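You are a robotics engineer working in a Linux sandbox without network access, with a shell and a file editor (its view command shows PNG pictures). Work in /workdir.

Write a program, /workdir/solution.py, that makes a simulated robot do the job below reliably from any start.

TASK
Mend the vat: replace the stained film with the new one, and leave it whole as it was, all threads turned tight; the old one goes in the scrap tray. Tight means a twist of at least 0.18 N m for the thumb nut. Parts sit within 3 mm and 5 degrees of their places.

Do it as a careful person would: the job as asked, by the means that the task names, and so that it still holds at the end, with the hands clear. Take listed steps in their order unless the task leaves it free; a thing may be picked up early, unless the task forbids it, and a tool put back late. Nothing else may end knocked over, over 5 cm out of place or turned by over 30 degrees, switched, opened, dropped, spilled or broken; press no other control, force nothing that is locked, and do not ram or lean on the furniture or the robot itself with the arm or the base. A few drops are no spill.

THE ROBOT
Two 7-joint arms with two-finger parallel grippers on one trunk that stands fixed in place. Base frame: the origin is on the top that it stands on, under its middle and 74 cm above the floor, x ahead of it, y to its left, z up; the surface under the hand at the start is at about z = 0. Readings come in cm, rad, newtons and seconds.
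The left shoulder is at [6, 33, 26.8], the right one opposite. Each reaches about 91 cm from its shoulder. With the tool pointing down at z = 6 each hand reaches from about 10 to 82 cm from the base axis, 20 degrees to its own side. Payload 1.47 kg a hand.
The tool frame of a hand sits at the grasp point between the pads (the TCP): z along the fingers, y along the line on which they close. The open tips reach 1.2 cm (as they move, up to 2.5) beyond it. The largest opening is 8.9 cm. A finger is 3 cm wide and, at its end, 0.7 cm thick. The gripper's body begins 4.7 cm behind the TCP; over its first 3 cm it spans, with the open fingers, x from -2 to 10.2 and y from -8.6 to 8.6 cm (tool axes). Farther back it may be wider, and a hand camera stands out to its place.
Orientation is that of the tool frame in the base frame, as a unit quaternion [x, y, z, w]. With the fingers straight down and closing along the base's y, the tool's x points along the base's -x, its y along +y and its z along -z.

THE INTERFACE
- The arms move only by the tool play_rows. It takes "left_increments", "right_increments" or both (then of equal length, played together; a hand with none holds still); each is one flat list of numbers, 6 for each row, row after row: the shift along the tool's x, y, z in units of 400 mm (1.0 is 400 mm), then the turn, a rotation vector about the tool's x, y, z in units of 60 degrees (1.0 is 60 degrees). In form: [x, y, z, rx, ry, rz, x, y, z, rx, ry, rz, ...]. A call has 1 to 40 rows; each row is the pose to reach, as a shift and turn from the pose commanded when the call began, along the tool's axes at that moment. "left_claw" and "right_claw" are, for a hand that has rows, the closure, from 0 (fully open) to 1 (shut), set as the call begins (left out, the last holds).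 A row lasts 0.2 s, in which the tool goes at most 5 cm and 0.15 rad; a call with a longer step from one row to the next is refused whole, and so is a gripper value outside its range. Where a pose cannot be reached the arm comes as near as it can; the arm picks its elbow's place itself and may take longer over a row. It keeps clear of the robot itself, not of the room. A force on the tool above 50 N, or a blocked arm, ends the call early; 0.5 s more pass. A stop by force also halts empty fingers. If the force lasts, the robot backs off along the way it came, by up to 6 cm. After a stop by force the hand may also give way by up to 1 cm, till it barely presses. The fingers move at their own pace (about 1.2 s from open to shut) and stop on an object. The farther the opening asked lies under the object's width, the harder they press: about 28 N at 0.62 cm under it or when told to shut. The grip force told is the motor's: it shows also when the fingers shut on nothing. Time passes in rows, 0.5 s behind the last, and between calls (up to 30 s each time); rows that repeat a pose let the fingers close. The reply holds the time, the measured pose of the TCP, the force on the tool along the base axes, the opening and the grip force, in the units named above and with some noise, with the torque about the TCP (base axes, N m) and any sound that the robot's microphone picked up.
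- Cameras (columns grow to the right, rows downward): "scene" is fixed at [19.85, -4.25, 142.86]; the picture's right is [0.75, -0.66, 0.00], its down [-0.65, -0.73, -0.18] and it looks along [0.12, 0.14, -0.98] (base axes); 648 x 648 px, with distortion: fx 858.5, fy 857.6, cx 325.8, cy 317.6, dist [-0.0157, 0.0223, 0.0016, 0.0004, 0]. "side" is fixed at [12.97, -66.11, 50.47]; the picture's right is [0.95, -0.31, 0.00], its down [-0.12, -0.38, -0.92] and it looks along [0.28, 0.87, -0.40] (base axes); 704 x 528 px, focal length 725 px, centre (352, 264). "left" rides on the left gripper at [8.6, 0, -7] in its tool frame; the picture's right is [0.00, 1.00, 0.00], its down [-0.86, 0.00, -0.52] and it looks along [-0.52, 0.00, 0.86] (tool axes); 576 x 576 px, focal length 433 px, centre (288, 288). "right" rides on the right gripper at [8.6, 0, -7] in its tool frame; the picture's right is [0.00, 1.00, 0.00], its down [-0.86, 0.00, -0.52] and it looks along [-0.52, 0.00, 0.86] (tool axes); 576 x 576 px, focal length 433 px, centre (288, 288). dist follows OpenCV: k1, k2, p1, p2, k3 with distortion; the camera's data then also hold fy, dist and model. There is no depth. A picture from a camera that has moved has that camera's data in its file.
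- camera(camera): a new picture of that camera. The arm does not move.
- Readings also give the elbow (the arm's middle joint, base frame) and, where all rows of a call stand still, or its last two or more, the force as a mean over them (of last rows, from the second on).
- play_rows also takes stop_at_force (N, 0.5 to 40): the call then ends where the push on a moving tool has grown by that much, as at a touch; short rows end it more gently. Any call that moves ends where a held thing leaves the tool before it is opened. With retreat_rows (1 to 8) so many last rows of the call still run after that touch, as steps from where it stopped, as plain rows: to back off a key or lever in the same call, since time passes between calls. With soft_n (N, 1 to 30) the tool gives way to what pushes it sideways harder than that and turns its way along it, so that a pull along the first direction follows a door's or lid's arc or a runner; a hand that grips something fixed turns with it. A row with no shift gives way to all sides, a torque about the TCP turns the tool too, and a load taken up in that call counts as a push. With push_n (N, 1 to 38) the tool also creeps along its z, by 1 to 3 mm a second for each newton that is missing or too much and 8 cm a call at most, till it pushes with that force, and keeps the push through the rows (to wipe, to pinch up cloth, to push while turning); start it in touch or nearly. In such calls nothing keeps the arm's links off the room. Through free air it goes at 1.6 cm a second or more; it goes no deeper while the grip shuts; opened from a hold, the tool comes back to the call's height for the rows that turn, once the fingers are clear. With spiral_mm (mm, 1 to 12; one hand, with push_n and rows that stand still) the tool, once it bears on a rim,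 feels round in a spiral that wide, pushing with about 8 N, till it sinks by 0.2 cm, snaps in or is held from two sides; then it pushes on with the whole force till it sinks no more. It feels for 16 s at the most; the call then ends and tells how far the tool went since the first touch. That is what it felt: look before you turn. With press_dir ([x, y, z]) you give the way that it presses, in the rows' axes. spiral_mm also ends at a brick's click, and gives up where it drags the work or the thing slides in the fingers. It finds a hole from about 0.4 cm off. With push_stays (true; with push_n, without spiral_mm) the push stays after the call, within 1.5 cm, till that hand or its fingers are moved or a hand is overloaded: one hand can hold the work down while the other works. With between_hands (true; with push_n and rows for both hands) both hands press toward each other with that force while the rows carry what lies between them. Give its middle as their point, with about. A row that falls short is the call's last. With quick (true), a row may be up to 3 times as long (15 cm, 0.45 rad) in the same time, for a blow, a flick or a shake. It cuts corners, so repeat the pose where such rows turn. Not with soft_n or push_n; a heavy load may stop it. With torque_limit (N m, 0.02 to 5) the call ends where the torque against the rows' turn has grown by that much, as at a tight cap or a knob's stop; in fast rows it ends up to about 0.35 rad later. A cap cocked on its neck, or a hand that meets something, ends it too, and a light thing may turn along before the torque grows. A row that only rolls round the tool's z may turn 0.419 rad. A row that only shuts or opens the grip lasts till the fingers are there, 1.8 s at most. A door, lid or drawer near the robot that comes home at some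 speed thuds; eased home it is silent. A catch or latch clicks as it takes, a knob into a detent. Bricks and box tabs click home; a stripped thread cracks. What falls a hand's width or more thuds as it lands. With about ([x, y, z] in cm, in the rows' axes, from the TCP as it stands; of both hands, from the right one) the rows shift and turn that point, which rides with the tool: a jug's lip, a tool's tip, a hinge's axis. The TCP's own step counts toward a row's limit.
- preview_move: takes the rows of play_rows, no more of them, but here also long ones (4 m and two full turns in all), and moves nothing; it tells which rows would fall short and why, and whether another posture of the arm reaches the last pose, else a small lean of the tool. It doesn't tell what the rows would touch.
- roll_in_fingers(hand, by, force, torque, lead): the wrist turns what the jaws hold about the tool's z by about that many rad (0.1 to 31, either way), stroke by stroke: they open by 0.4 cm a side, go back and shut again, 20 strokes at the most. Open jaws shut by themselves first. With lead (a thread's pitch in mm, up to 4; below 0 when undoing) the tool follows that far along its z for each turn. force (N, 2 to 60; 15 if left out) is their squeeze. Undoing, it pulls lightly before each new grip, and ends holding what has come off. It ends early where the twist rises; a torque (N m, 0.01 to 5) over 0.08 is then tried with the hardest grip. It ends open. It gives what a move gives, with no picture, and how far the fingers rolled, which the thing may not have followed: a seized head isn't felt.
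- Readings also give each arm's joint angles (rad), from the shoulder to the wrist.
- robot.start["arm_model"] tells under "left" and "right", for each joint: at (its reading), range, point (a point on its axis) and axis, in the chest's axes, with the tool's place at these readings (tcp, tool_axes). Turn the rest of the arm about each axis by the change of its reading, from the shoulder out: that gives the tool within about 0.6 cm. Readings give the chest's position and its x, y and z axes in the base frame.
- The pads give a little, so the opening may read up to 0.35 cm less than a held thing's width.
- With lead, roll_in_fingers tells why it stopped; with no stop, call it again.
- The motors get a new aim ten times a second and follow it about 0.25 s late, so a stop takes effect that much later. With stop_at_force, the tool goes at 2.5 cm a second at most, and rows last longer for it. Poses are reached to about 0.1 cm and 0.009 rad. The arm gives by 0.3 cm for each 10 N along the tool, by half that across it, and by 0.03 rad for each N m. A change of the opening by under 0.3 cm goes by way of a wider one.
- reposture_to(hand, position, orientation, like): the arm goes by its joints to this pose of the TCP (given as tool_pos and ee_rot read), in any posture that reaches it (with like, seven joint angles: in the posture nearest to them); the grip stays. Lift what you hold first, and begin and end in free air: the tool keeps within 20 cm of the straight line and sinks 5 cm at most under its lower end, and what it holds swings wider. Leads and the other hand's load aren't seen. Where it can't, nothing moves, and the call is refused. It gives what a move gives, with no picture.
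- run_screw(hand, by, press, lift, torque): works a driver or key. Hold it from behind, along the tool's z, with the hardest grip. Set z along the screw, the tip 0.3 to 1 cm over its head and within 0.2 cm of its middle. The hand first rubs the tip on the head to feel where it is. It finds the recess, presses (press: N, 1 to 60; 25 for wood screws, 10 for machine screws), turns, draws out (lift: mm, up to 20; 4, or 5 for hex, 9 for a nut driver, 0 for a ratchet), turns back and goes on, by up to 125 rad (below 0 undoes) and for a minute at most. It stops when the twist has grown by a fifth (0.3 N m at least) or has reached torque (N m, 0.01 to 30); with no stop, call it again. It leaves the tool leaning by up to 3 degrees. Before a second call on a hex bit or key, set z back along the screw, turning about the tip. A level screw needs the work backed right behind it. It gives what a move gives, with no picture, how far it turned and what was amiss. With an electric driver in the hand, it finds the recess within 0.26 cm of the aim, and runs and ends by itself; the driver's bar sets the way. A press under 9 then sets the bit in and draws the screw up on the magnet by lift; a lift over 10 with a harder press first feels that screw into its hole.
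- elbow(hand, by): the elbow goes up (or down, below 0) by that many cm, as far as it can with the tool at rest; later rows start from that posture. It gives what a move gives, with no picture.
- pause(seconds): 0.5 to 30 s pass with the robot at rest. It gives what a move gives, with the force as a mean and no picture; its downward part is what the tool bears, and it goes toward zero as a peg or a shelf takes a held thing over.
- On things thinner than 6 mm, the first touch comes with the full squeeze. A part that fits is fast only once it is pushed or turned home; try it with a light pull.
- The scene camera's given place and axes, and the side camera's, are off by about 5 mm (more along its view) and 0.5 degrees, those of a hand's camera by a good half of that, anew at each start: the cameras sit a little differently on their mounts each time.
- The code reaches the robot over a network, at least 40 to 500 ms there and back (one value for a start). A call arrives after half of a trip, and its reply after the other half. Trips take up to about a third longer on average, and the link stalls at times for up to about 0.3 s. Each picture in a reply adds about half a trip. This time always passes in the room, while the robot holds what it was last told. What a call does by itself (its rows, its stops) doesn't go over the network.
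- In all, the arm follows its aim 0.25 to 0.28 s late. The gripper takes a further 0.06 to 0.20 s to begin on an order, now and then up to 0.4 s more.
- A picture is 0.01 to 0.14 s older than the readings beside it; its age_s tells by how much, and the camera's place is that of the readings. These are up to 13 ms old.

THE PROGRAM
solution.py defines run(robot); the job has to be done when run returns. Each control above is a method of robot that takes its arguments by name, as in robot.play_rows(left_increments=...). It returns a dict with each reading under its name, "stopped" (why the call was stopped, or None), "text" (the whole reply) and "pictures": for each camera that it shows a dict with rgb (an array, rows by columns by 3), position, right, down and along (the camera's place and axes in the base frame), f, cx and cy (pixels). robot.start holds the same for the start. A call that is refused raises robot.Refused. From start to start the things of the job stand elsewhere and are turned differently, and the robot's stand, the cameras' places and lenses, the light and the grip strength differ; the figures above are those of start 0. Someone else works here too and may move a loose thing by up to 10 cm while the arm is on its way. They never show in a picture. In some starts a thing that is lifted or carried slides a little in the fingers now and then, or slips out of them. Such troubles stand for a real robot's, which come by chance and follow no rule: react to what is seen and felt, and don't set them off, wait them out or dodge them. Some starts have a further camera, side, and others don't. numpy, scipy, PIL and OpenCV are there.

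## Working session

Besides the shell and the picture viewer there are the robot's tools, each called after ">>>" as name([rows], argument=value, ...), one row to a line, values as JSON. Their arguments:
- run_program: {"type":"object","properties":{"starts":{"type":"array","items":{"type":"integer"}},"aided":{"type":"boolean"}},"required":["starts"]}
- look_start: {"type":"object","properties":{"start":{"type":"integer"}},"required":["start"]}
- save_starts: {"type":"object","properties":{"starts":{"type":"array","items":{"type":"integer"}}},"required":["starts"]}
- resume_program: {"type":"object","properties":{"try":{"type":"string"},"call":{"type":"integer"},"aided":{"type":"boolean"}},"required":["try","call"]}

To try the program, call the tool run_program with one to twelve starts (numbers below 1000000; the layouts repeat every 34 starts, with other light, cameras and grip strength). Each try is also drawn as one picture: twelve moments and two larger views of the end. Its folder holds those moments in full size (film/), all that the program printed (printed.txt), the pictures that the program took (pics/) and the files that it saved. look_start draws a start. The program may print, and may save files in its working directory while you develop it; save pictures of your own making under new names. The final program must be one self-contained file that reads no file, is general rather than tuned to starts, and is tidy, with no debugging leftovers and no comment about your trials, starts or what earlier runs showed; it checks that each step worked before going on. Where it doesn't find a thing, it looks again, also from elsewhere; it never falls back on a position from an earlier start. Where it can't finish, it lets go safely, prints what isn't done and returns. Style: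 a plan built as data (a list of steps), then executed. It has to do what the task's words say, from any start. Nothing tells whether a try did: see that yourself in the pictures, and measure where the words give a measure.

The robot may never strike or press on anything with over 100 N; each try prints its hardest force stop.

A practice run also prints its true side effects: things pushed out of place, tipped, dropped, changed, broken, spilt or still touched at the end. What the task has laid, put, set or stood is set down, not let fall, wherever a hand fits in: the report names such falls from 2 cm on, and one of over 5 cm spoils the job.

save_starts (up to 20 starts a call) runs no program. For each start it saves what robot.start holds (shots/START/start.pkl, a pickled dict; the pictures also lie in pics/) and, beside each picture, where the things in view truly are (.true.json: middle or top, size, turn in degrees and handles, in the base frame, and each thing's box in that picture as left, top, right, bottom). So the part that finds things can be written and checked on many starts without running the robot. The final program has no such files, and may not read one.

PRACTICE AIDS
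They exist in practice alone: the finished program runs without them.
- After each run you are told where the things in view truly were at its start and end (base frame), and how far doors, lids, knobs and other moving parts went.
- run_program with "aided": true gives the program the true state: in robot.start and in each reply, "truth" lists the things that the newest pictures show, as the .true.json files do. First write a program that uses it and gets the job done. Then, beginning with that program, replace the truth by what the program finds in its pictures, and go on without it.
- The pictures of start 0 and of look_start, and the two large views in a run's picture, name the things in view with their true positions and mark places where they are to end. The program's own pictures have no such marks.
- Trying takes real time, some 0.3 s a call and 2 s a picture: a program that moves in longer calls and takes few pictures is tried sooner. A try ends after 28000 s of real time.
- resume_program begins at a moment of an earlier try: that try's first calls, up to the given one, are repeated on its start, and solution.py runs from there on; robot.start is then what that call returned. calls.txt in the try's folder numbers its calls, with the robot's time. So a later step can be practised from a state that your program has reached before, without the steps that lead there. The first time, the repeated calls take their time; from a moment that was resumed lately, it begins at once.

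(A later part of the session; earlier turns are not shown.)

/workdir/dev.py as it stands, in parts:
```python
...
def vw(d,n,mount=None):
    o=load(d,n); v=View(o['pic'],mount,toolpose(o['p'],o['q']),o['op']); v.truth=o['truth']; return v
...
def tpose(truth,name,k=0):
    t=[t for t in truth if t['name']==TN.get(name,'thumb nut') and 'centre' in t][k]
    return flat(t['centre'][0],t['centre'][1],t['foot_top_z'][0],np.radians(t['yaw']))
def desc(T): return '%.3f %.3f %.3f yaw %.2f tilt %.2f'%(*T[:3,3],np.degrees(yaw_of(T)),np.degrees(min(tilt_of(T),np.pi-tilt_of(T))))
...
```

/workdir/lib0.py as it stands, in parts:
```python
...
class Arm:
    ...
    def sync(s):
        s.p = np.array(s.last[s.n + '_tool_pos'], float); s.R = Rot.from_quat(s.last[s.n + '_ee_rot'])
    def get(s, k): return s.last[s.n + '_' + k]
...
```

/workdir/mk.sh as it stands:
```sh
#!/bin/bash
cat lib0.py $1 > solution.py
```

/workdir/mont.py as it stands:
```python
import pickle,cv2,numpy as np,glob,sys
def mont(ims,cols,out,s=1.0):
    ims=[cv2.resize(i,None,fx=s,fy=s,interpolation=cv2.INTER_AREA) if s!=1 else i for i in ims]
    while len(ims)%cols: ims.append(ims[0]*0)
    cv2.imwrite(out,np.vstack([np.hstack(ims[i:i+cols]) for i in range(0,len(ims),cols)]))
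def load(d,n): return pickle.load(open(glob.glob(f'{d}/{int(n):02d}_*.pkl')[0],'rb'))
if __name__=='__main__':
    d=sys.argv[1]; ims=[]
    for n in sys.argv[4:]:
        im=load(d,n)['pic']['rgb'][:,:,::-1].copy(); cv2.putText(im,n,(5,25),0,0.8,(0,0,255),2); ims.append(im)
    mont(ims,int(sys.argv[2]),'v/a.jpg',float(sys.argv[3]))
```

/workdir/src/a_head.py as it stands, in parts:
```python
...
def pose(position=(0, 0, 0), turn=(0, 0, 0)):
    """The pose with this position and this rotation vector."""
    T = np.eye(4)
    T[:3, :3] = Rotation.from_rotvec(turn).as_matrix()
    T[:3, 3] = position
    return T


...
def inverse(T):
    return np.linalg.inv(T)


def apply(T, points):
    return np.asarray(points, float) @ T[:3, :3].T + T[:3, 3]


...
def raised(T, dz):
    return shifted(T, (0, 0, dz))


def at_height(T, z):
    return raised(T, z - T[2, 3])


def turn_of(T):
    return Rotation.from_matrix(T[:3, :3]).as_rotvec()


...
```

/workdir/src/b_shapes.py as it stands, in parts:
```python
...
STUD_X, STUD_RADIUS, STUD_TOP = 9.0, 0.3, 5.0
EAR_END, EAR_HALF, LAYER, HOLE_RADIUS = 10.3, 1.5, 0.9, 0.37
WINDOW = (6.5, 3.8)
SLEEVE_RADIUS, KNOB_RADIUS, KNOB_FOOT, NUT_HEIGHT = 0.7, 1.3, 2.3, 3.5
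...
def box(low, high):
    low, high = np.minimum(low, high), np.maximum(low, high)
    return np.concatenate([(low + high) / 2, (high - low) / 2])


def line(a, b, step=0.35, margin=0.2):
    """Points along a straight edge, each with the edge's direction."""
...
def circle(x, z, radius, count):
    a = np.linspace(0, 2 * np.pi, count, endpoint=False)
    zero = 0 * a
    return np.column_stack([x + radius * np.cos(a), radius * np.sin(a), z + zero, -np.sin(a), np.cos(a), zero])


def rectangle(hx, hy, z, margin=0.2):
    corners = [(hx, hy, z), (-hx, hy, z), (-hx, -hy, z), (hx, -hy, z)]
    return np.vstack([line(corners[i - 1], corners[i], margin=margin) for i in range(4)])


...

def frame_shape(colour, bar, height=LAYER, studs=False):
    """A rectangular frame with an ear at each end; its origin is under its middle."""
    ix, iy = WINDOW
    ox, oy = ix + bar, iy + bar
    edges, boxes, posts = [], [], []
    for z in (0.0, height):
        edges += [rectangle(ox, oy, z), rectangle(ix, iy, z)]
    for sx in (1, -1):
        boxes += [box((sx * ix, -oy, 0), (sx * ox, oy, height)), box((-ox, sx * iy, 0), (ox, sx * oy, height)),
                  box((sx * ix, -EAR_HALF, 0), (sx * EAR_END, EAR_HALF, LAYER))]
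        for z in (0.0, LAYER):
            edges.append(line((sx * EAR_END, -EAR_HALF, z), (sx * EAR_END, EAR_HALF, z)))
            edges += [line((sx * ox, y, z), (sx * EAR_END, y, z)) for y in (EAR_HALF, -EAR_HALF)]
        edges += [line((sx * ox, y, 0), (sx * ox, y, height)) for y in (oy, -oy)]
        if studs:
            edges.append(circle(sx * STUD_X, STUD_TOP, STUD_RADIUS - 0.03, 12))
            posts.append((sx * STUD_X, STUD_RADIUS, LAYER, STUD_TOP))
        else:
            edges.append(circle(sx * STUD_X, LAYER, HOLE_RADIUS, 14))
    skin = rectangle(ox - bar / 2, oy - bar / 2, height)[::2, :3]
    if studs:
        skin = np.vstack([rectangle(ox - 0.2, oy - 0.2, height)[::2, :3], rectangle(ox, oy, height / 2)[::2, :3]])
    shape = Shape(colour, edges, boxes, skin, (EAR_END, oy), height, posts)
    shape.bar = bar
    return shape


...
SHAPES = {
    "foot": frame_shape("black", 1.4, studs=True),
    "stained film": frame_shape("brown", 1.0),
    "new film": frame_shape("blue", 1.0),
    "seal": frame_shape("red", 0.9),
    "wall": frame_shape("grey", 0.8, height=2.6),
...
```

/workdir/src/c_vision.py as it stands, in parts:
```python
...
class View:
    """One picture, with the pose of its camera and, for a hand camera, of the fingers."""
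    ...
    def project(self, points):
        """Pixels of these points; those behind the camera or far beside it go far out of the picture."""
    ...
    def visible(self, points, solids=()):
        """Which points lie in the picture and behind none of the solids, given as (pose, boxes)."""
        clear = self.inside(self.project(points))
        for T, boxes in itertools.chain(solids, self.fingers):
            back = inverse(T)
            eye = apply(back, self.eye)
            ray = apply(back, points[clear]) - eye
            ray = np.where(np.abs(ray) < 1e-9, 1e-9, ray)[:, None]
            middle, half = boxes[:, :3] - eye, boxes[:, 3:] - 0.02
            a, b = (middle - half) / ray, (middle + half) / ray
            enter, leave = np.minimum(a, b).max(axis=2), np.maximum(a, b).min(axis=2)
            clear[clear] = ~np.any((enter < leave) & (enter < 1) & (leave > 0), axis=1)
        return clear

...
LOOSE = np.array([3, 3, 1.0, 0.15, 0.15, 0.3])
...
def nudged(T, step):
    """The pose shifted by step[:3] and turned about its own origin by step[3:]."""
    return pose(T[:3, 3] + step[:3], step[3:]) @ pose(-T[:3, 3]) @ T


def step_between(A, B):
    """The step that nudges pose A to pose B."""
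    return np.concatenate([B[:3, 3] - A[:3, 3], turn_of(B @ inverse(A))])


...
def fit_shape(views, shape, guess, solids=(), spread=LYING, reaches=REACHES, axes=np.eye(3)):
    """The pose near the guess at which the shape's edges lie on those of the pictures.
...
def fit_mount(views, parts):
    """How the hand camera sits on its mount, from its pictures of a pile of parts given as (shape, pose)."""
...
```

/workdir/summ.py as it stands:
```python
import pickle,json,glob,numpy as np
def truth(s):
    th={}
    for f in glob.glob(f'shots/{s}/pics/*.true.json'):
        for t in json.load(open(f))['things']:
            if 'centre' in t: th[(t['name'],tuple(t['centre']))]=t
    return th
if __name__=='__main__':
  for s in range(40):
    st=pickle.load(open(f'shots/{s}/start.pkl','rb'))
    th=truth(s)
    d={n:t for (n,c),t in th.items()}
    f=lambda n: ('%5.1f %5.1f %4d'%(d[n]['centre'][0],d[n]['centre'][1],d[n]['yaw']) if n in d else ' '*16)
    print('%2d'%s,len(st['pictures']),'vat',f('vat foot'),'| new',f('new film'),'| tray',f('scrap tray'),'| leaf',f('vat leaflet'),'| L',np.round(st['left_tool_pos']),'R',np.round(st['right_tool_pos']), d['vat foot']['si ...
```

```bash
cd /workdir; python3 - <<'E'
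import re
s=open('src/b_shapes.py').read()
s=s.replace('''    ix, iy = WINDOW
    ox, oy = ix + bar, iy + bar
    edges, boxes, posts = [], [], []
    for z in (0.0, height):
        edges += [rectangle(ox, oy, z), rectangle(ix, iy, z)]
''','''    ix, iy = WINDOW
    ox, oy = ix + bar, iy + bar
    side, rim = BEVEL
    end, wide = EAR_END - side, EAR_HALF - side
    edges, posts = [], []
    boxes = [box((-ix, -iy, 0), (ix, iy, 0.1))] if opaque else []
    for z in (rim, height - rim):
        edges += [rectangle(ox - side, oy - side, z), rectangle(ix + side, iy + side, z)]
''').replace('''        for z in (0.0, LAYER):
            edges.append(line((sx * EAR_END, -EAR_HALF, z), (sx * EAR_END, EAR_HALF, z)))
            edges += [line((sx * ox, y, z), (sx * EAR_END, y, z)) for y in (EAR_HALF, -EAR_HALF)]
        edges += [line((sx * ox, y, 0), (sx * ox, y, height)) for y in (oy, -oy)]
''','''        for z in (rim, LAYER - rim):
            edges.append(line((sx * end, -wide, z), (sx * end, wide, z)))
            edges += [line((sx * ox, y, z), (sx * end, y, z)) for y in (wide, -wide)]
        edges += [line((sx * (ox - side), y, 0), (sx * (ox - side), y, height)) for y in (oy - side, side - oy)]
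''').replace("circle(sx * STUD_X, STUD_TOP, STUD_RADIUS - 0.03, 12)","circle(sx * STUD_X, STUD_TOP - rim, STUD_RADIUS - 0.03, 12)").replace("circle(sx * STUD_X, LAYER, HOLE_RADIUS, 14)","circle(sx * STUD_X, LAYER - rim, HOLE_RADIUS, 14)")
s=s.replace("height=LAYER, studs=False)","height=LAYER, studs=False, opaque=False)").replace('frame_shape("brown", 1.0)','frame_shape("brown", 1.0, opaque=True)').replace("WINDOW = (6.5, 3.8)","WINDOW, BEVEL = (6.5, 3.8), (0.015, 0.04)").replace("HOLE_RADIUS = 10.3, 1.5, 0.9, 0.37","HOLE_RADIUS = 10.3, 1.5, 0.9, 0.36")
open('src/b_shapes.py','w').write(s)
s=open('src/c_vision.py').read()
s=s.replace("boxes[:, 3:] - 0.02","boxes[:, 3:] - np.minimum(boxes[:, 3:] / 2, 0.06)")
open('src/c_vision.py','w').write(s)
E
cat > t3.py <<'E'
from dev import *
D='runs/007_start32'
Ms=[]
for n in range(1,72):
    v=vw(D,n); M=inverse(v.tool)@v.given; Ms.append(M)
M0=pose(np.mean([M[:3,3] for M in Ms],0),np.mean([turn_of(M) for M in Ms],0)); print(M0[:3,3],turn_of(M0))
for n in list(range(1,22)):
    v=vw(D,n); print(n,np.round((v.given-v.tool@M0)[:3,3],2),end='; ')
print()
print(np.std([step_between(M0,M) for M in Ms],0))
G=[('wall',[1,2,3,4,5,6,7,8,9]),('seal',[44,45,46]),('stained film',[52,53,54]),('foot',[60,61,62,63]),('new film',[64,65]),('seal',[50,51]),('stained film',[58,59])]
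for mode in ('cam','tool','both'):
    def mk(n,mount=None):
        v=vw(D,n)
        if mode=='tool': v.given=v.tool@M0
        if mode=='both': v.given=nudged(v.given,step_between(v.given,v.tool@M0)/2)
        v.camera=v.given if mount is None else v.given@mount
        return v
    V=[mk(n) for n in range(1,10)]; F=tpose(V[0].truth,'foot'); Z={'wall':2.7,'foot':0,'seal':1.8,'stained film':.9}
    parts=[(SHAPES[n],raised(F,Z[n])) for n in Z]+[(SHAPES['first nut'],F@pose((s*9,0,3.6))) for s in (1,-1)]
    mount,moved=fit_mount(V,parts); print(mode,mount[:3,3],np.degrees(turn_of(mount)),desc(moved@F))
    res=[]
    for name,ns in G:
        views=[mk(n,mount) for n in ns]
        tr=views[0].truth; T=tpose(tr,name); T=at_height(T,round(T[2,3],1)); s=[]
        for o in ('wall','seal','stained film','foot'):
            if o!=name:
                try: s.append((tpose(tr,o),SHAPES[o].boxes))
                except IndexError: pass
        s+=[(tpose(tr,'nut',i),SHAPES['first nut'].boxes) for i in range(len([t for t in tr if t['name']=='thumb nut']))]
        P=np.array([step_between(T,fit_shape([v],SHAPES[name],T,s).pose)[[0,1,5]] for v in views]); P-=P.mean(0); res.append(P)
    res=np.vstack(res); print('   rms',np.sqrt((res**2).sum(0)/(len(res)-len(G)))*[1,1,57.3])
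    for n,name,k in ((39,'wall',0),(40,'wall',0),(41,'wall',0),(47,'seal',0),(48,'seal',0),(49,'seal',0),(55,'stained film',0),(56,'stained film',0),(57,'stained film',0),(66,'new film',0),(67,'new film',0),(68,'new film',0)):
        v=mk(n,mount); f=fit_shape([v],SHAPES[name],tpose(v.truth,name),spread=LOOSE); H=inverse(v.given@inverse(M0))@f.pose
        if mode=='cam': print('     held',n,name,desc(H),f[1:3], 'holes',apply(H,[[9,0,0],[-9,0,0]]).ravel())
    if mode=='cam': pickle.dump(mount,open('v/m32.pkl','wb'))
E
python3 t3.py
```

```text
[ 8.624  0.007 -7.002] [-0.426 -0.426  1.528]
1 [ 0.01 -0.01  0.  ]; 2 [-0.03 -0.01 -0.02]; 3 [-0.06  0.01  0.03]; 4 [-0.    0.02 -0.01]; 5 [ 0.01  0.01 -0.05]; 6 [-0.03 -0.    0.02]; 7 [-0.04 -0.   -0.  ]; 8 [-0.01 -0.04 -0.02]; 9 [-0.05 -0.01 -0.01]; 10 [-0.05  0.   -0.01]; 11 [-0.02 -0.01  0.01]; 12 [-0.02  0.02  0.03]; 13 [-0.04  0.   -0.03]; 14 [-0.02 -0.01 -0.  ]; 15 [-0.03  0.01  0.  ]; 16 [-0.03 -0.02 -0.  ]; 17 [-0.03 -0.03  0.02]; 18 [-0.04  0.   -0.  ]; 19 [-0.04 -0.    0.02]; 20 [-0.02 -0.01 -0.01]; 21 [-0.03  0.01 -0.02]; 
[0.027 0.027 0.02  0.001 0.001 0.001]
cam [ 0.199 -0.167  0.39 ] [ 0.119 -0.011 -0.346] 33.948 -8.314 -0.007 yaw -82.07 tilt 0.04
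   rms [0.017 0.023 0.048]
     held 39 wall -1.887 -4.171 3.591 yaw -0.14 tilt 0.89 (0.7297297297297297, 222) holes [  7.112  -4.193   3.682 -10.887  -4.148   3.5  ]
     held 40 wall -1.831 -4.171 3.595 yaw 0.05 tilt 0.87 (0.820627802690583, 223) holes [  7.169  -4.163   3.587 -10.831  -4.178   3.603]
     held 41 wall -1.839 -4.154 3.569 yaw -0.03 tilt 1.14 (0.7319587628865979, 194) holes [  7.161  -4.159   3.587 -10.839  -4.149   3.551]
     held 47 seal -1.734 -4.232 2.644 yaw -0.04 tilt 1.02 (0.9166666666666666, 204) holes [  7.266  -4.238   2.707 -10.733  -4.227   2.581]
     held 48 seal -1.733 -4.244 2.676 yaw 0.01 tilt 0.30 (0.945, 200) holes [  7.267  -4.243   2.665 -10.733  -4.245   2.687]
     held 49 seal -1.737 -4.243 2.679 yaw -0.04 tilt 0.54 (0.937799043062201, 209) holes [  7.263  -4.249   2.685 -10.737  -4.237   2.673]
     held 55 stained film -1.818 -4.287 2.761 yaw 0.04 tilt 1.03 (0.8807339449541285, 218) holes [  7.181  -4.281   2.878 -10.817  -4.293   2.643]
     held 56 stained film -1.801 -4.286 2.775 yaw 0.05 tilt 0.97 (0.9339622641509434, 212) holes [  7.199  -4.277   2.857 -10.8    -4.294   2.694]
     held 57 stained film -1.814 -4.292 2.786 yaw -0.05 tilt 1.03 (0.9336283185840708, 226) holes [  7.186  -4.3     2.864 -10.814  -4.283   2.708]
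     held 66 new film -1.735 -4.283 2.640 yaw -0.07 tilt 0.83 (0.8551401869158879, 214) holes [  7.265  -4.294   2.728 -10.734  -4.272   2.552]
     held 67 new film -1.740 -4.296 2.677 yaw -0.08 tilt 0.64 (0.8812785388127854, 219) holes [  7.26   -4.308   2.762 -10.74   -4.283   2.593]
     held 68 new film -1.733 -4.294 2.695 yaw -0.04 tilt 0.35 (0.8439024390243902, 205) holes [  7.267  -4.3     2.75  -10.733  -4.289   2.64 ]
tool [ 0.176 -0.159  0.41 ] [ 0.143  0.015 -0.345] 33.967 -8.323 -0.022 yaw -82.06 tilt 0.02
   rms [0.018 0.021 0.08 ]
both [ 0.184 -0.164  0.401] [ 0.129  0.009 -0.34 ] 33.957 -8.319 -0.016 yaw -82.07 tilt 0.04
   rms [0.012 0.018 0.058]
```

```bash
cd /workdir; cat > t4.py <<'E'
from dev import *
from summ import truth
print({tuple(t['size']) for s in range(40) for (n,c),t in truth(s).items() if n=='scrap tray'})
def draw(v,crop=90,s=3):
    im=cv2.resize(v.rgb[:,:,::-1].copy(),None,fx=s,fy=s,interpolation=cv2.INTER_CUBIC)
    def pl(P,c):
        for q in v.project(P): cv2.circle(im,tuple(((q+.5)*s).astype(int)),1,c,-1)
    pl(circle(0,0,4.6,40)[:,:3],(0,255,0)); pl(circle(0,4.5,4.6,40)[:,:3],(0,255,0))
    pl(rectangle(7,2.5,12)[:,:3]+[-1.5,0,0],(0,0,255))
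    for z in (20,30,40,50,60): pl(circle(0,z,1.4,16)[:,:3],(0,255,255))
    c=(v.project(np.array([[0,0,12.]]))[0]*s).astype(int); im=cv2.copyMakeBorder(im,400,400,400,400,0); c+=400
    return im[c[1]-250:c[1]+250,c[0]-250:c[0]+250]
ims=[draw(View(pickle.load(open(f'shots/{s}/start.pkl','rb'))['pictures']['scene'])) for s in (1,6,7,11,26,31)]
ims+=[draw(View(pickle.load(open(f'runs/006_start32/{n}.pkl','rb'))['pic']),s=2) for n in 'a']
ims+=[draw(View(pickle.load(open(f'shots/{s}/start.pkl','rb'))['pictures']['side']),s=2) for s in (15,)]
mont(ims,4,'v/a.jpg',0.8)
E
python3 t4.py
```

```text
{(26.0, 15.0, 2.6)}
```

View /workdir/v/a.jpg

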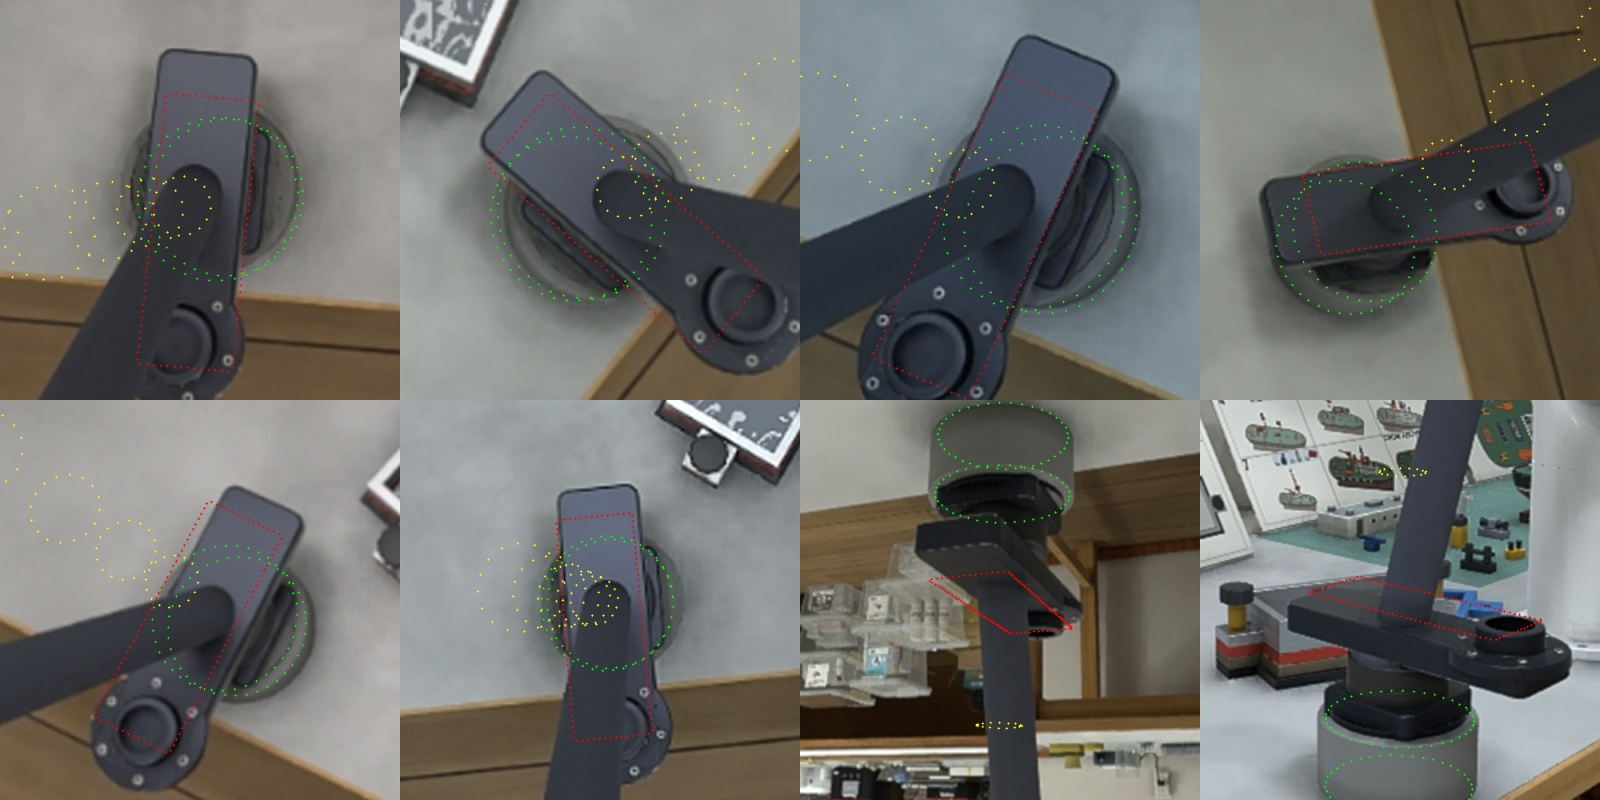

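```bash
cd /workdir; sed -n 18,30p runs/007_start32/calls.txt | tr '\n' ';'; cat > e6.py <<'E'
def run(robot):
    A = Arm(robot, 'right')
    def tq(n=4):
        rs = [robot.pause(seconds=0.5) for i in range(n)]
        print('   T', np.round([r['right_torque'][2] for r in rs], 2), 'F', np.round(np.mean([r['right_mean force'] for r in rs], 0), 1), 'J7', rs[-1]['right_joint angles'][6], 'grip', rs[-1]['right_gripper_force'], rs[-1]['right_opening'])
    def tr():
        T = robot.camera(camera='right')['truth']
        print('   ', [(t['centre'], t['yaw']) for t in T if t['name'] in ('vat foot', 'thumb nut')])
    def play(rows, **kw):
        A.last = robot.play_rows(right_increments=[float(v) for r in rows for v in r], **kw); A.sync(); print(A.get('tool_pos'), A.last['stopped'], [l for l in A.last['text'].split('\n') if 'sound' in l])
    play([[0] * 6] * 4, right_claw=1.0); tq()
    for j in range(9):
        play([[0, 0, 0.02 / 40, 0, 0, 0.08 / 1.047]] * 2); tq(3); tr()
    play([[0] * 6] * 3, right_claw=0.55); tq(2); tr()
    play([[0] * 6] * 4, right_claw=1.0)
    play([[0, 0, 0, 0, 0, -0.4 * i / 1.047] for i in range(1, 6)]); tr()
    play([[0, 0, 0, 0, 0, 0.4 * i / 1.047] for i in range(1, 7)], torque_limit=0.1); tq(3); tr()
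    play([[0] * 6] * 3, right_claw=0.55)
    r = robot.roll_in_fingers(hand='right', by=3, force=20, torque=0.25, lead=1.0); print(r['text'][-300:]); tr()
E
./mk.sh e6.py
```

```text
18 25.0 s play_rows;19 25.9 s play_rows;20 26.0 s camera;21 28.2 s play_rows;22 28.3 s camera;23 30.3 s play_rows;24 31.4 s play_rows;25 32.6 s play_rows;26 33.8 s play_rows;27 35.1 s play_rows;28 36.3 s play_rows;29 36.3 s camera;30 37.2 s play_rows;
```

>>> resume_program(try="007_start32", call=20, aided=true)

```text
start 32: the program ran to its end; ended at 97 s after 65 calls; force stops 0; side effects: none; picture: runs/008_start32/film.png
truly, at the start (base frame, cm): vat foot middle [34.0, -8.3, 2.5], turned -82.0 degrees; new film middle [37.0, -33.1, 0.5], turned -16.0 degrees; seal frame middle [34.0, -8.3, 2.2], turned -82.0 degrees; vat wall middle [34.0, -8.3, 4.0], turned -82.0 degrees; thumb nut middle [32.7, 0.6, 5.3], turned -82.0 degrees; thumb nut middle [35.2, -17.2, 5.3], turned -82.0 degrees; stained film middle [34.0, -8.3, 1.4], turned -82.0 degrees; scrap tray top [34.6, 19.5, 0.4], turned 0.0 degrees; vat leaflet middle [60.9, -3.8, 13.3], turned -94.0 degrees; scrap tray middle [34.6, 19.5, 1.3], turned 0.0 degrees; radar scanner middle [39.4, -49.5, 0.8], turned -93.0 degrees
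truly, at the end (base frame, cm): vat foot middle [34.0, -8.3, 2.5], turned -82.0 degrees; new film middle [37.0, -33.1, 0.5], turned -16.0 degrees; seal frame middle [34.0, -8.3, 2.2], turned -82.0 degrees; vat wall middle [34.0, -8.3, 4.0], turned -82.0 degrees; thumb nut middle [32.7, 0.6, 5.3], turned -82.0 degrees; thumb nut middle [35.2, -17.3, 5.3], turned -107.0 degrees; stained film middle [34.0, -8.3, 1.4], turned -82.0 degrees; scrap tray top [34.6, 19.5, 0.4], turned 0.0 degrees; vat leaflet middle [60.9, -3.8, 13.3], turned -94.0 degrees; battery pack middle [18.8, 57.0, 1.1], turned -101.0 degrees; vent cap middle [28.3, 57.0, 1.3], turned -90.0 degrees; radar scanner middle [39.4, -49.5, 0.8], turned -93.0 degrees; charcoal cartridge middle [36.8, 63.0, 2.9], turned -90.0 degrees; towing post middle [25.6, -50.5, 1.4], turned -86.0 degrees; scrap tray middle [34.6, 19.5, 1.3], turned 0.0 degrees; filter chassis middle [26.8, 78.0, 1.1], turned -90.0 degrees
.23, 8.1] None []
   T [ 0.02  0.05 -0.01] F [ 0.2 -0.6  0.2] J7 0.574 grip 27.9 2.7
    [([34.0, -8.3, 2.5], -82.0), ([32.7, 0.6, 5.3], -82.0), ([35.2, -17.2, 5.3], -91.0)]
[35.31, -17.24, 8.1] None []
   T [0.07 0.   0.06] F [ 0.2 -0.5  0. ] J7 0.656 grip 27.8 2.7
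    [([34.0, -8.3, 2.5], -82.0), ([32.7, 0.6, 5.3], -82.0), ([35.2, -17.2, 5.3], -95.0)]
[35.32, -17.25, 8.09] None []
   T [0.11 0.08 0.08] F [-2.2 -1.7  1.2] J7 0.724 grip 28.3 2.7
    [([34.0, -8.3, 2.5], -82.0), ([32.7, 0.6, 5.3], -82.0), ([35.2, -17.2, 5.3], -100.0)]
[35.33, -17.28, 8.1] None []
   T [0.11 0.09 0.05] F [-0.2 -0.7  0. ] J7 0.799 grip 28.5 2.7
    [([34.0, -8.3, 2.5], -82.0), ([32.7, 0.6, 5.3], -82.0), ([35.2, -17.2, 5.3], -104.0)]
[35.33, -17.29, 8.09] None []
   T [0.11 0.13 0.09] F [-2.  -1.9  1.2] J7 0.874 grip 27.9 2.7
    [([34.0, -8.3, 2.5], -82.0), ([32.7, 0.6, 5.3], -82.0), ([35.2, -17.2, 5.3], -109.0)]
[35.33, -17.3, 8.09] None []
   T [0.25 0.12 0.11] F [-0.2 -0.   0. ] J7 0.953 grip 28.0 2.7
    [([34.0, -8.3, 2.5], -82.0), ([32.7, 0.6, 5.3], -82.0), ([35.2, -17.2, 5.3], -113.0)]
[35.32, -17.31, 8.06] None []
   T [0.14 0.14 0.12] F [-0.2 -0.4  0.1] J7 1.026 grip 27.5 2.7
    [([34.0, -8.3, 2.5], -82.0), ([32.7, 0.6, 5.3], -82.0), ([35.2, -17.2, 5.3], -115.0)]
[35.33, -17.31, 8.03] None []
   T [0.27 0.21 0.11] F [-2.5 -3.1  3.1] J7 1.107 grip 27.7 2.7
    [([34.0, -8.3, 2.5], -82.0), ([32.7, 0.6, 5.3], -82.0), ([35.2, -17.2, 5.3], -116.0)]
[35.33, -17.31, 8.02] None []
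   T [ 0.02 -0.02] F [-0.1 -0.  -0. ] J7 1.107 grip 0.0 4.0
    [([34.0, -8.3, 2.5], -82.0), ([32.7, 0.6, 5.3], -82.0), ([35.2, -17.2, 5.3], -116.0)]
[35.33, -17.31, 8.03] None []
[35.25, -17.11, 8.05] None []
    [([34.0, -8.3, 2.5], -82.0), ([32.7, 0.6, 5.3], -82.0), ([35.2, -17.3, 5.4], -1.0)]
[35.34, -17.27, 8.02] stopped in row 5 (right hand): the torque grew by the amount asked; the commanded pose is now the measured one []
   T [-0.04  0.01 -0.03] F [-0.2  0.5 -0. ] J7 0.616 grip 27.8 2.67
    [([34.0, -8.3, 2.5], -82.0), ([32.7, 0.6, 5.3], -82.0), ([35.2, -17.3, 5.3], -87.0)]
[35.35, -17.27, 8.02] None []
right_joint angles: [0.665, -0.183, -0.182, 2.723, -0.059, 0.599, 0.927]
right_elbow: [6.28, -33.81, 56.23]
chest position: [-0.01, 0.0, 26.8]
chest axes: [[1.0, 0.0, 0.0], [0.0, 1.0, 0.0], [0.0, 0.0, 1.0]]
fingers rolled: 0.175
strokes: 2
stopped: the twist at the wrist rose to the torque asked for
    [([34.0, -8.3, 2.5], -82.0), ([32.7, 0.6, 5.3], -82.0), ([35.2, -17.3, 5.3], -107.0)]
```

```bash
cd /workdir; cut -c1-200 runs/008*/printed.txt | head -24
```

```text
[35.31, -17.21, 8.11] None []
   T [-0.04 -0.03  0.   -0.02] F [ 0.1 -0.9  0.2] J7 0.426 grip 28.4 2.7
[35.31, -17.22, 8.11] None []
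   T [0.01 0.03 0.01] F [ 0.2 -0.2  0.2] J7 0.501 grip 27.8 2.7
    [([34.0, -8.3, 2.5], -82.0), ([32.7, 0.6, 5.3], -82.0), ([35.2, -17.2, 5.3], -86.0)]
[35.31, -17.23, 8.1] None []
   T [ 0.02  0.05 -0.01] F [ 0.2 -0.6  0.2] J7 0.574 grip 27.9 2.7
    [([34.0, -8.3, 2.5], -82.0), ([32.7, 0.6, 5.3], -82.0), ([35.2, -17.2, 5.3], -91.0)]
[35.31, -17.24, 8.1] None []
   T [0.07 0.   0.06] F [ 0.2 -0.5  0. ] J7 0.656 grip 27.8 2.7
    [([34.0, -8.3, 2.5], -82.0), ([32.7, 0.6, 5.3], -82.0), ([35.2, -17.2, 5.3], -95.0)]
[35.32, -17.25, 8.09] None []
   T [0.11 0.08 0.08] F [-2.2 -1.7  1.2] J7 0.724 grip 28.3 2.7
    [([34.0, -8.3, 2.5], -82.0), ([32.7, 0.6, 5.3], -82.0), ([35.2, -17.2, 5.3], -100.0)]
[35.33, -17.28, 8.1] None []
   T [0.11 0.09 0.05] F [-0.2 -0.7  0. ] J7 0.799 grip 28.5 2.7
    [([34.0, -8.3, 2.5], -82.0), ([32.7, 0.6, 5.3], -82.0), ([35.2, -17.2, 5.3], -104.0)]
[35.33, -17.29, 8.09] None []
   T [0.11 0.13 0.09] F [-2.  -1.9  1.2] J7 0.874 grip 27.9 2.7
    [([34.0, -8.3, 2.5], -82.0), ([32.7, 0.6, 5.3], -82.0), ([35.2, -17.2, 5.3], -109.0)]
[35.33, -17.3, 8.09] None []
   T [0.25 0.12 0.11] F [-0.2 -0.   0. ] J7 0.953 grip 28.0 2.7
    [([34.0, -8.3, 2.5], -82.0), ([32.7, 0.6, 5.3], -82.0), ([35.2, -17.2, 5.3], -113.0)]
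[35.32, -17.31, 8.06] None []
```

```bash
cd /workdir; cat > e6.py <<'E'
def run(robot):
    A = Arm(robot, 'right')
    def tr():
        T = robot.camera(camera='right')['truth']
        return [(t['centre'][2], t['yaw']) for t in T if t['name'] in ('vat foot', 'thumb nut')][::2]
    def play(rows, **kw):
        A.last = robot.play_rows(right_increments=[float(v) for r in rows for v in r], **kw); A.sync()
    def rep(tag):
        r = A.last; print(tag, 't', r['t'], 'Tz', r['right_torque'][2], 'F', r['right_ft_force'], 'J7', r['right_joint angles'][6], str(r['stopped'])[:60], [l for l in r['text'].split('\n') if 'sound' in l or 'rolled' in l], tr())
    for lim in (0.08, 0.12, 0.16, 0.2, 0.25, 0.3):
        play([[0] * 6] * 4, right_claw=1.0)
        play([[0, 0, 0, 0, 0, 0.02 * i / 1.047] for i in range(1, 31)], torque_limit=lim); rep('slow %.2f' % lim)
        play([[0] * 6] * 3, right_claw=0.55)
    play([[0] * 6] * 4, right_claw=1.0)
    play([[0, 0, 0, 0, 0, -0.2 * i / 1.047] for i in range(1, 6)]); rep('back')
    for tq in (0.18, 0.25, 0.3, 0.4, 0.5, 0.65, 0.9):
        A.last = robot.roll_in_fingers(hand='right', by=2, force=20, torque=tq, lead=1.0); rep('roll %.2f' % tq)
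E
./mk.sh e6.py
```

```text
(no output)
```

>>> resume_program(try="007_start32", call=20, aided=true)

```text
start 32: the program ran to its end; ended at 162 s after 41 calls; force stops 0; side effects: none; picture: runs/009_start32/film.png
truly, at the start (base frame, cm): vat foot middle [34.0, -8.3, 2.5], turned -82.0 degrees; new film middle [37.0, -33.1, 0.5], turned -16.0 degrees; seal frame middle [34.0, -8.3, 2.2], turned -82.0 degrees; vat wall middle [34.0, -8.3, 4.0], turned -82.0 degrees; thumb nut middle [32.7, 0.6, 5.3], turned -82.0 degrees; thumb nut middle [35.2, -17.2, 5.3], turned -82.0 degrees; stained film middle [34.0, -8.3, 1.4], turned -82.0 degrees; scrap tray top [34.6, 19.5, 0.4], turned 0.0 degrees; vat leaflet middle [60.9, -3.8, 13.3], turned -94.0 degrees; scrap tray middle [34.6, 19.5, 1.3], turned 0.0 degrees; radar scanner middle [39.4, -49.5, 0.8], turned -93.0 degrees
truly, at the end (base frame, cm): vat foot middle [33.9, -8.3, 2.5], turned -83.0 degrees; new film middle [37.0, -33.1, 0.5], turned -16.0 degrees; seal frame middle [33.9, -8.3, 2.2], turned -83.0 degrees; vat wall middle [33.9, -8.3, 4.0], turned -83.0 degrees; thumb nut middle [32.8, 0.6, 5.3], turned -83.0 degrees; thumb nut middle [35.0, -17.3, 5.3], turned -128.0 degrees; stained film middle [33.9, -8.3, 1.4], turned -83.0 degrees; scrap tray top [34.6, 19.5, 0.4], turned 0.0 degrees; vat leaflet middle [60.9, -3.8, 13.3], turned -94.0 degrees; battery pack middle [18.8, 57.0, 1.1], turned -101.0 degrees; vent cap middle [28.3, 57.0, 1.3], turned -90.0 degrees; radar scanner middle [39.4, -49.5, 0.8], turned -93.0 degrees; charcoal cartridge middle [36.8, 63.0, 2.9], turned -90.0 degrees; towing post middle [25.6, -50.5, 1.4], turned -86.0 degrees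; scrap tray middle [34.6, 19.5, 1.3], turned 0.0 degrees; filter chassis middle [26.8, 78.0, 1.1], turned -90.0 degrees
slow 0.08 t 28.9 Tz -0.1 F [-0.1, 0.4, 0.4] J7 0.435 stopped in row 2 (right hand): the torque grew by the amount [] [(2.5, -82.0), (5.3, -83.0)]
slow 0.12 t 34.1 Tz -0.01 F [-0.6, 1.0, -1.2] J7 0.487 stopped in row 4 (right hand): the torque grew by the amount [] [(2.5, -82.0), (5.3, -86.0)]
slow 0.16 t 40.8 Tz -0.04 F [-0.6, 1.1, -0.6] J7 0.585 stopped in row 7 (right hand): the torque grew by the amount [] [(2.5, -82.0), (5.3, -91.0)]
slow 0.20 t 46.9 Tz 0.0 F [-0.2, 1.0, 0.2] J7 0.658 stopped in row 5 (right hand): the torque grew by the amount [] [(2.5, -82.0), (5.3, -96.0)]
slow 0.25 t 53.1 Tz -0.17 F [-0.5, 0.4, 0.2] J7 0.74 stopped in row 6 (right hand): the torque grew by the amount [] [(2.5, -82.0), (5.3, -100.0)]
slow 0.30 t 59.1 Tz -0.11 F [-0.8, 0.5, 0.1] J7 0.813 stopped in row 5 (right hand): the torque grew by the amount [] [(2.5, -82.0), (5.3, -104.0)]
back t 64.3 Tz -0.01 F [-0.6, 3.3, 0.9] J7 -0.173 None [] [(2.5, -82.0), (5.4, -47.0)]
roll 0.18 t 78.7 Tz -0.05 F [0.3, -0.5, -0.4] J7 0.017 the twist at the wrist rose to the torque asked for ['fingers rolled: 0.716'] [(2.5, -82.0), (5.3, -99.0)]
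roll 0.25 t 91.0 Tz 0.0 F [-0.5, -0.2, 0.5] J7 0.101 the twist at the wrist rose to the torque asked for ['fingers rolled: 0.017'] [(2.5, -82.0), (5.3, -106.0)]
roll 0.30 t 103.3 Tz 0.02 F [0.3, 1.2, -0.2] J7 0.168 the twist at the wrist rose to the torque asked for ['fingers rolled: 0.017'] [(2.5, -82.0), (5.3, -112.0)]
roll 0.40 t 115.7 Tz 0.03 F [-0.4, -0.4, 0.5] J7 0.258 the twist at the wrist rose to the torque asked for ['fingers rolled: 0.017'] [(2.5, -82.0), (5.3, -118.0)]
roll 0.50 t 128.6 Tz -0.02 F [-0.8, 0.6, -0.2] J7 0.545 the twist at the wrist rose to the torque asked for ['fingers rolled: 0.192'] [(2.5, -82.0), (5.3, -121.0)]
roll 0.65 t 137.4 Tz 0.01 F [-0.2, 0.1, 0.2] J7 2.423 None ['fingers rolled: 2.007'] [(2.5, -83.0), (5.3, -126.0)]
roll 0.90 t 162.0 Tz 0.01 F [0.9, -0.7, -0.8] J7 2.306 None ['fingers rolled: 2.007'] [(2.5, -83.0), (5.3, -128.0)]
```

```bash
cd /workdir; cut -c1-220 runs/009*/printed.txt | head -4
```

```text
slow 0.08 t 28.9 Tz -0.1 F [-0.1, 0.4, 0.4] J7 0.435 stopped in row 2 (right hand): the torque grew by the amount [] [(2.5, -82.0), (5.3, -83.0)]
slow 0.12 t 34.1 Tz -0.01 F [-0.6, 1.0, -1.2] J7 0.487 stopped in row 4 (right hand): the torque grew by the amount [] [(2.5, -82.0), (5.3, -86.0)]
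slow 0.16 t 40.8 Tz -0.04 F [-0.6, 1.1, -0.6] J7 0.585 stopped in row 7 (right hand): the torque grew by the amount [] [(2.5, -82.0), (5.3, -91.0)]
slow 0.20 t 46.9 Tz 0.0 F [-0.2, 1.0, 0.2] J7 0.658 stopped in row 5 (right hand): the torque grew by the amount [] [(2.5, -82.0), (5.3, -96.0)]
```

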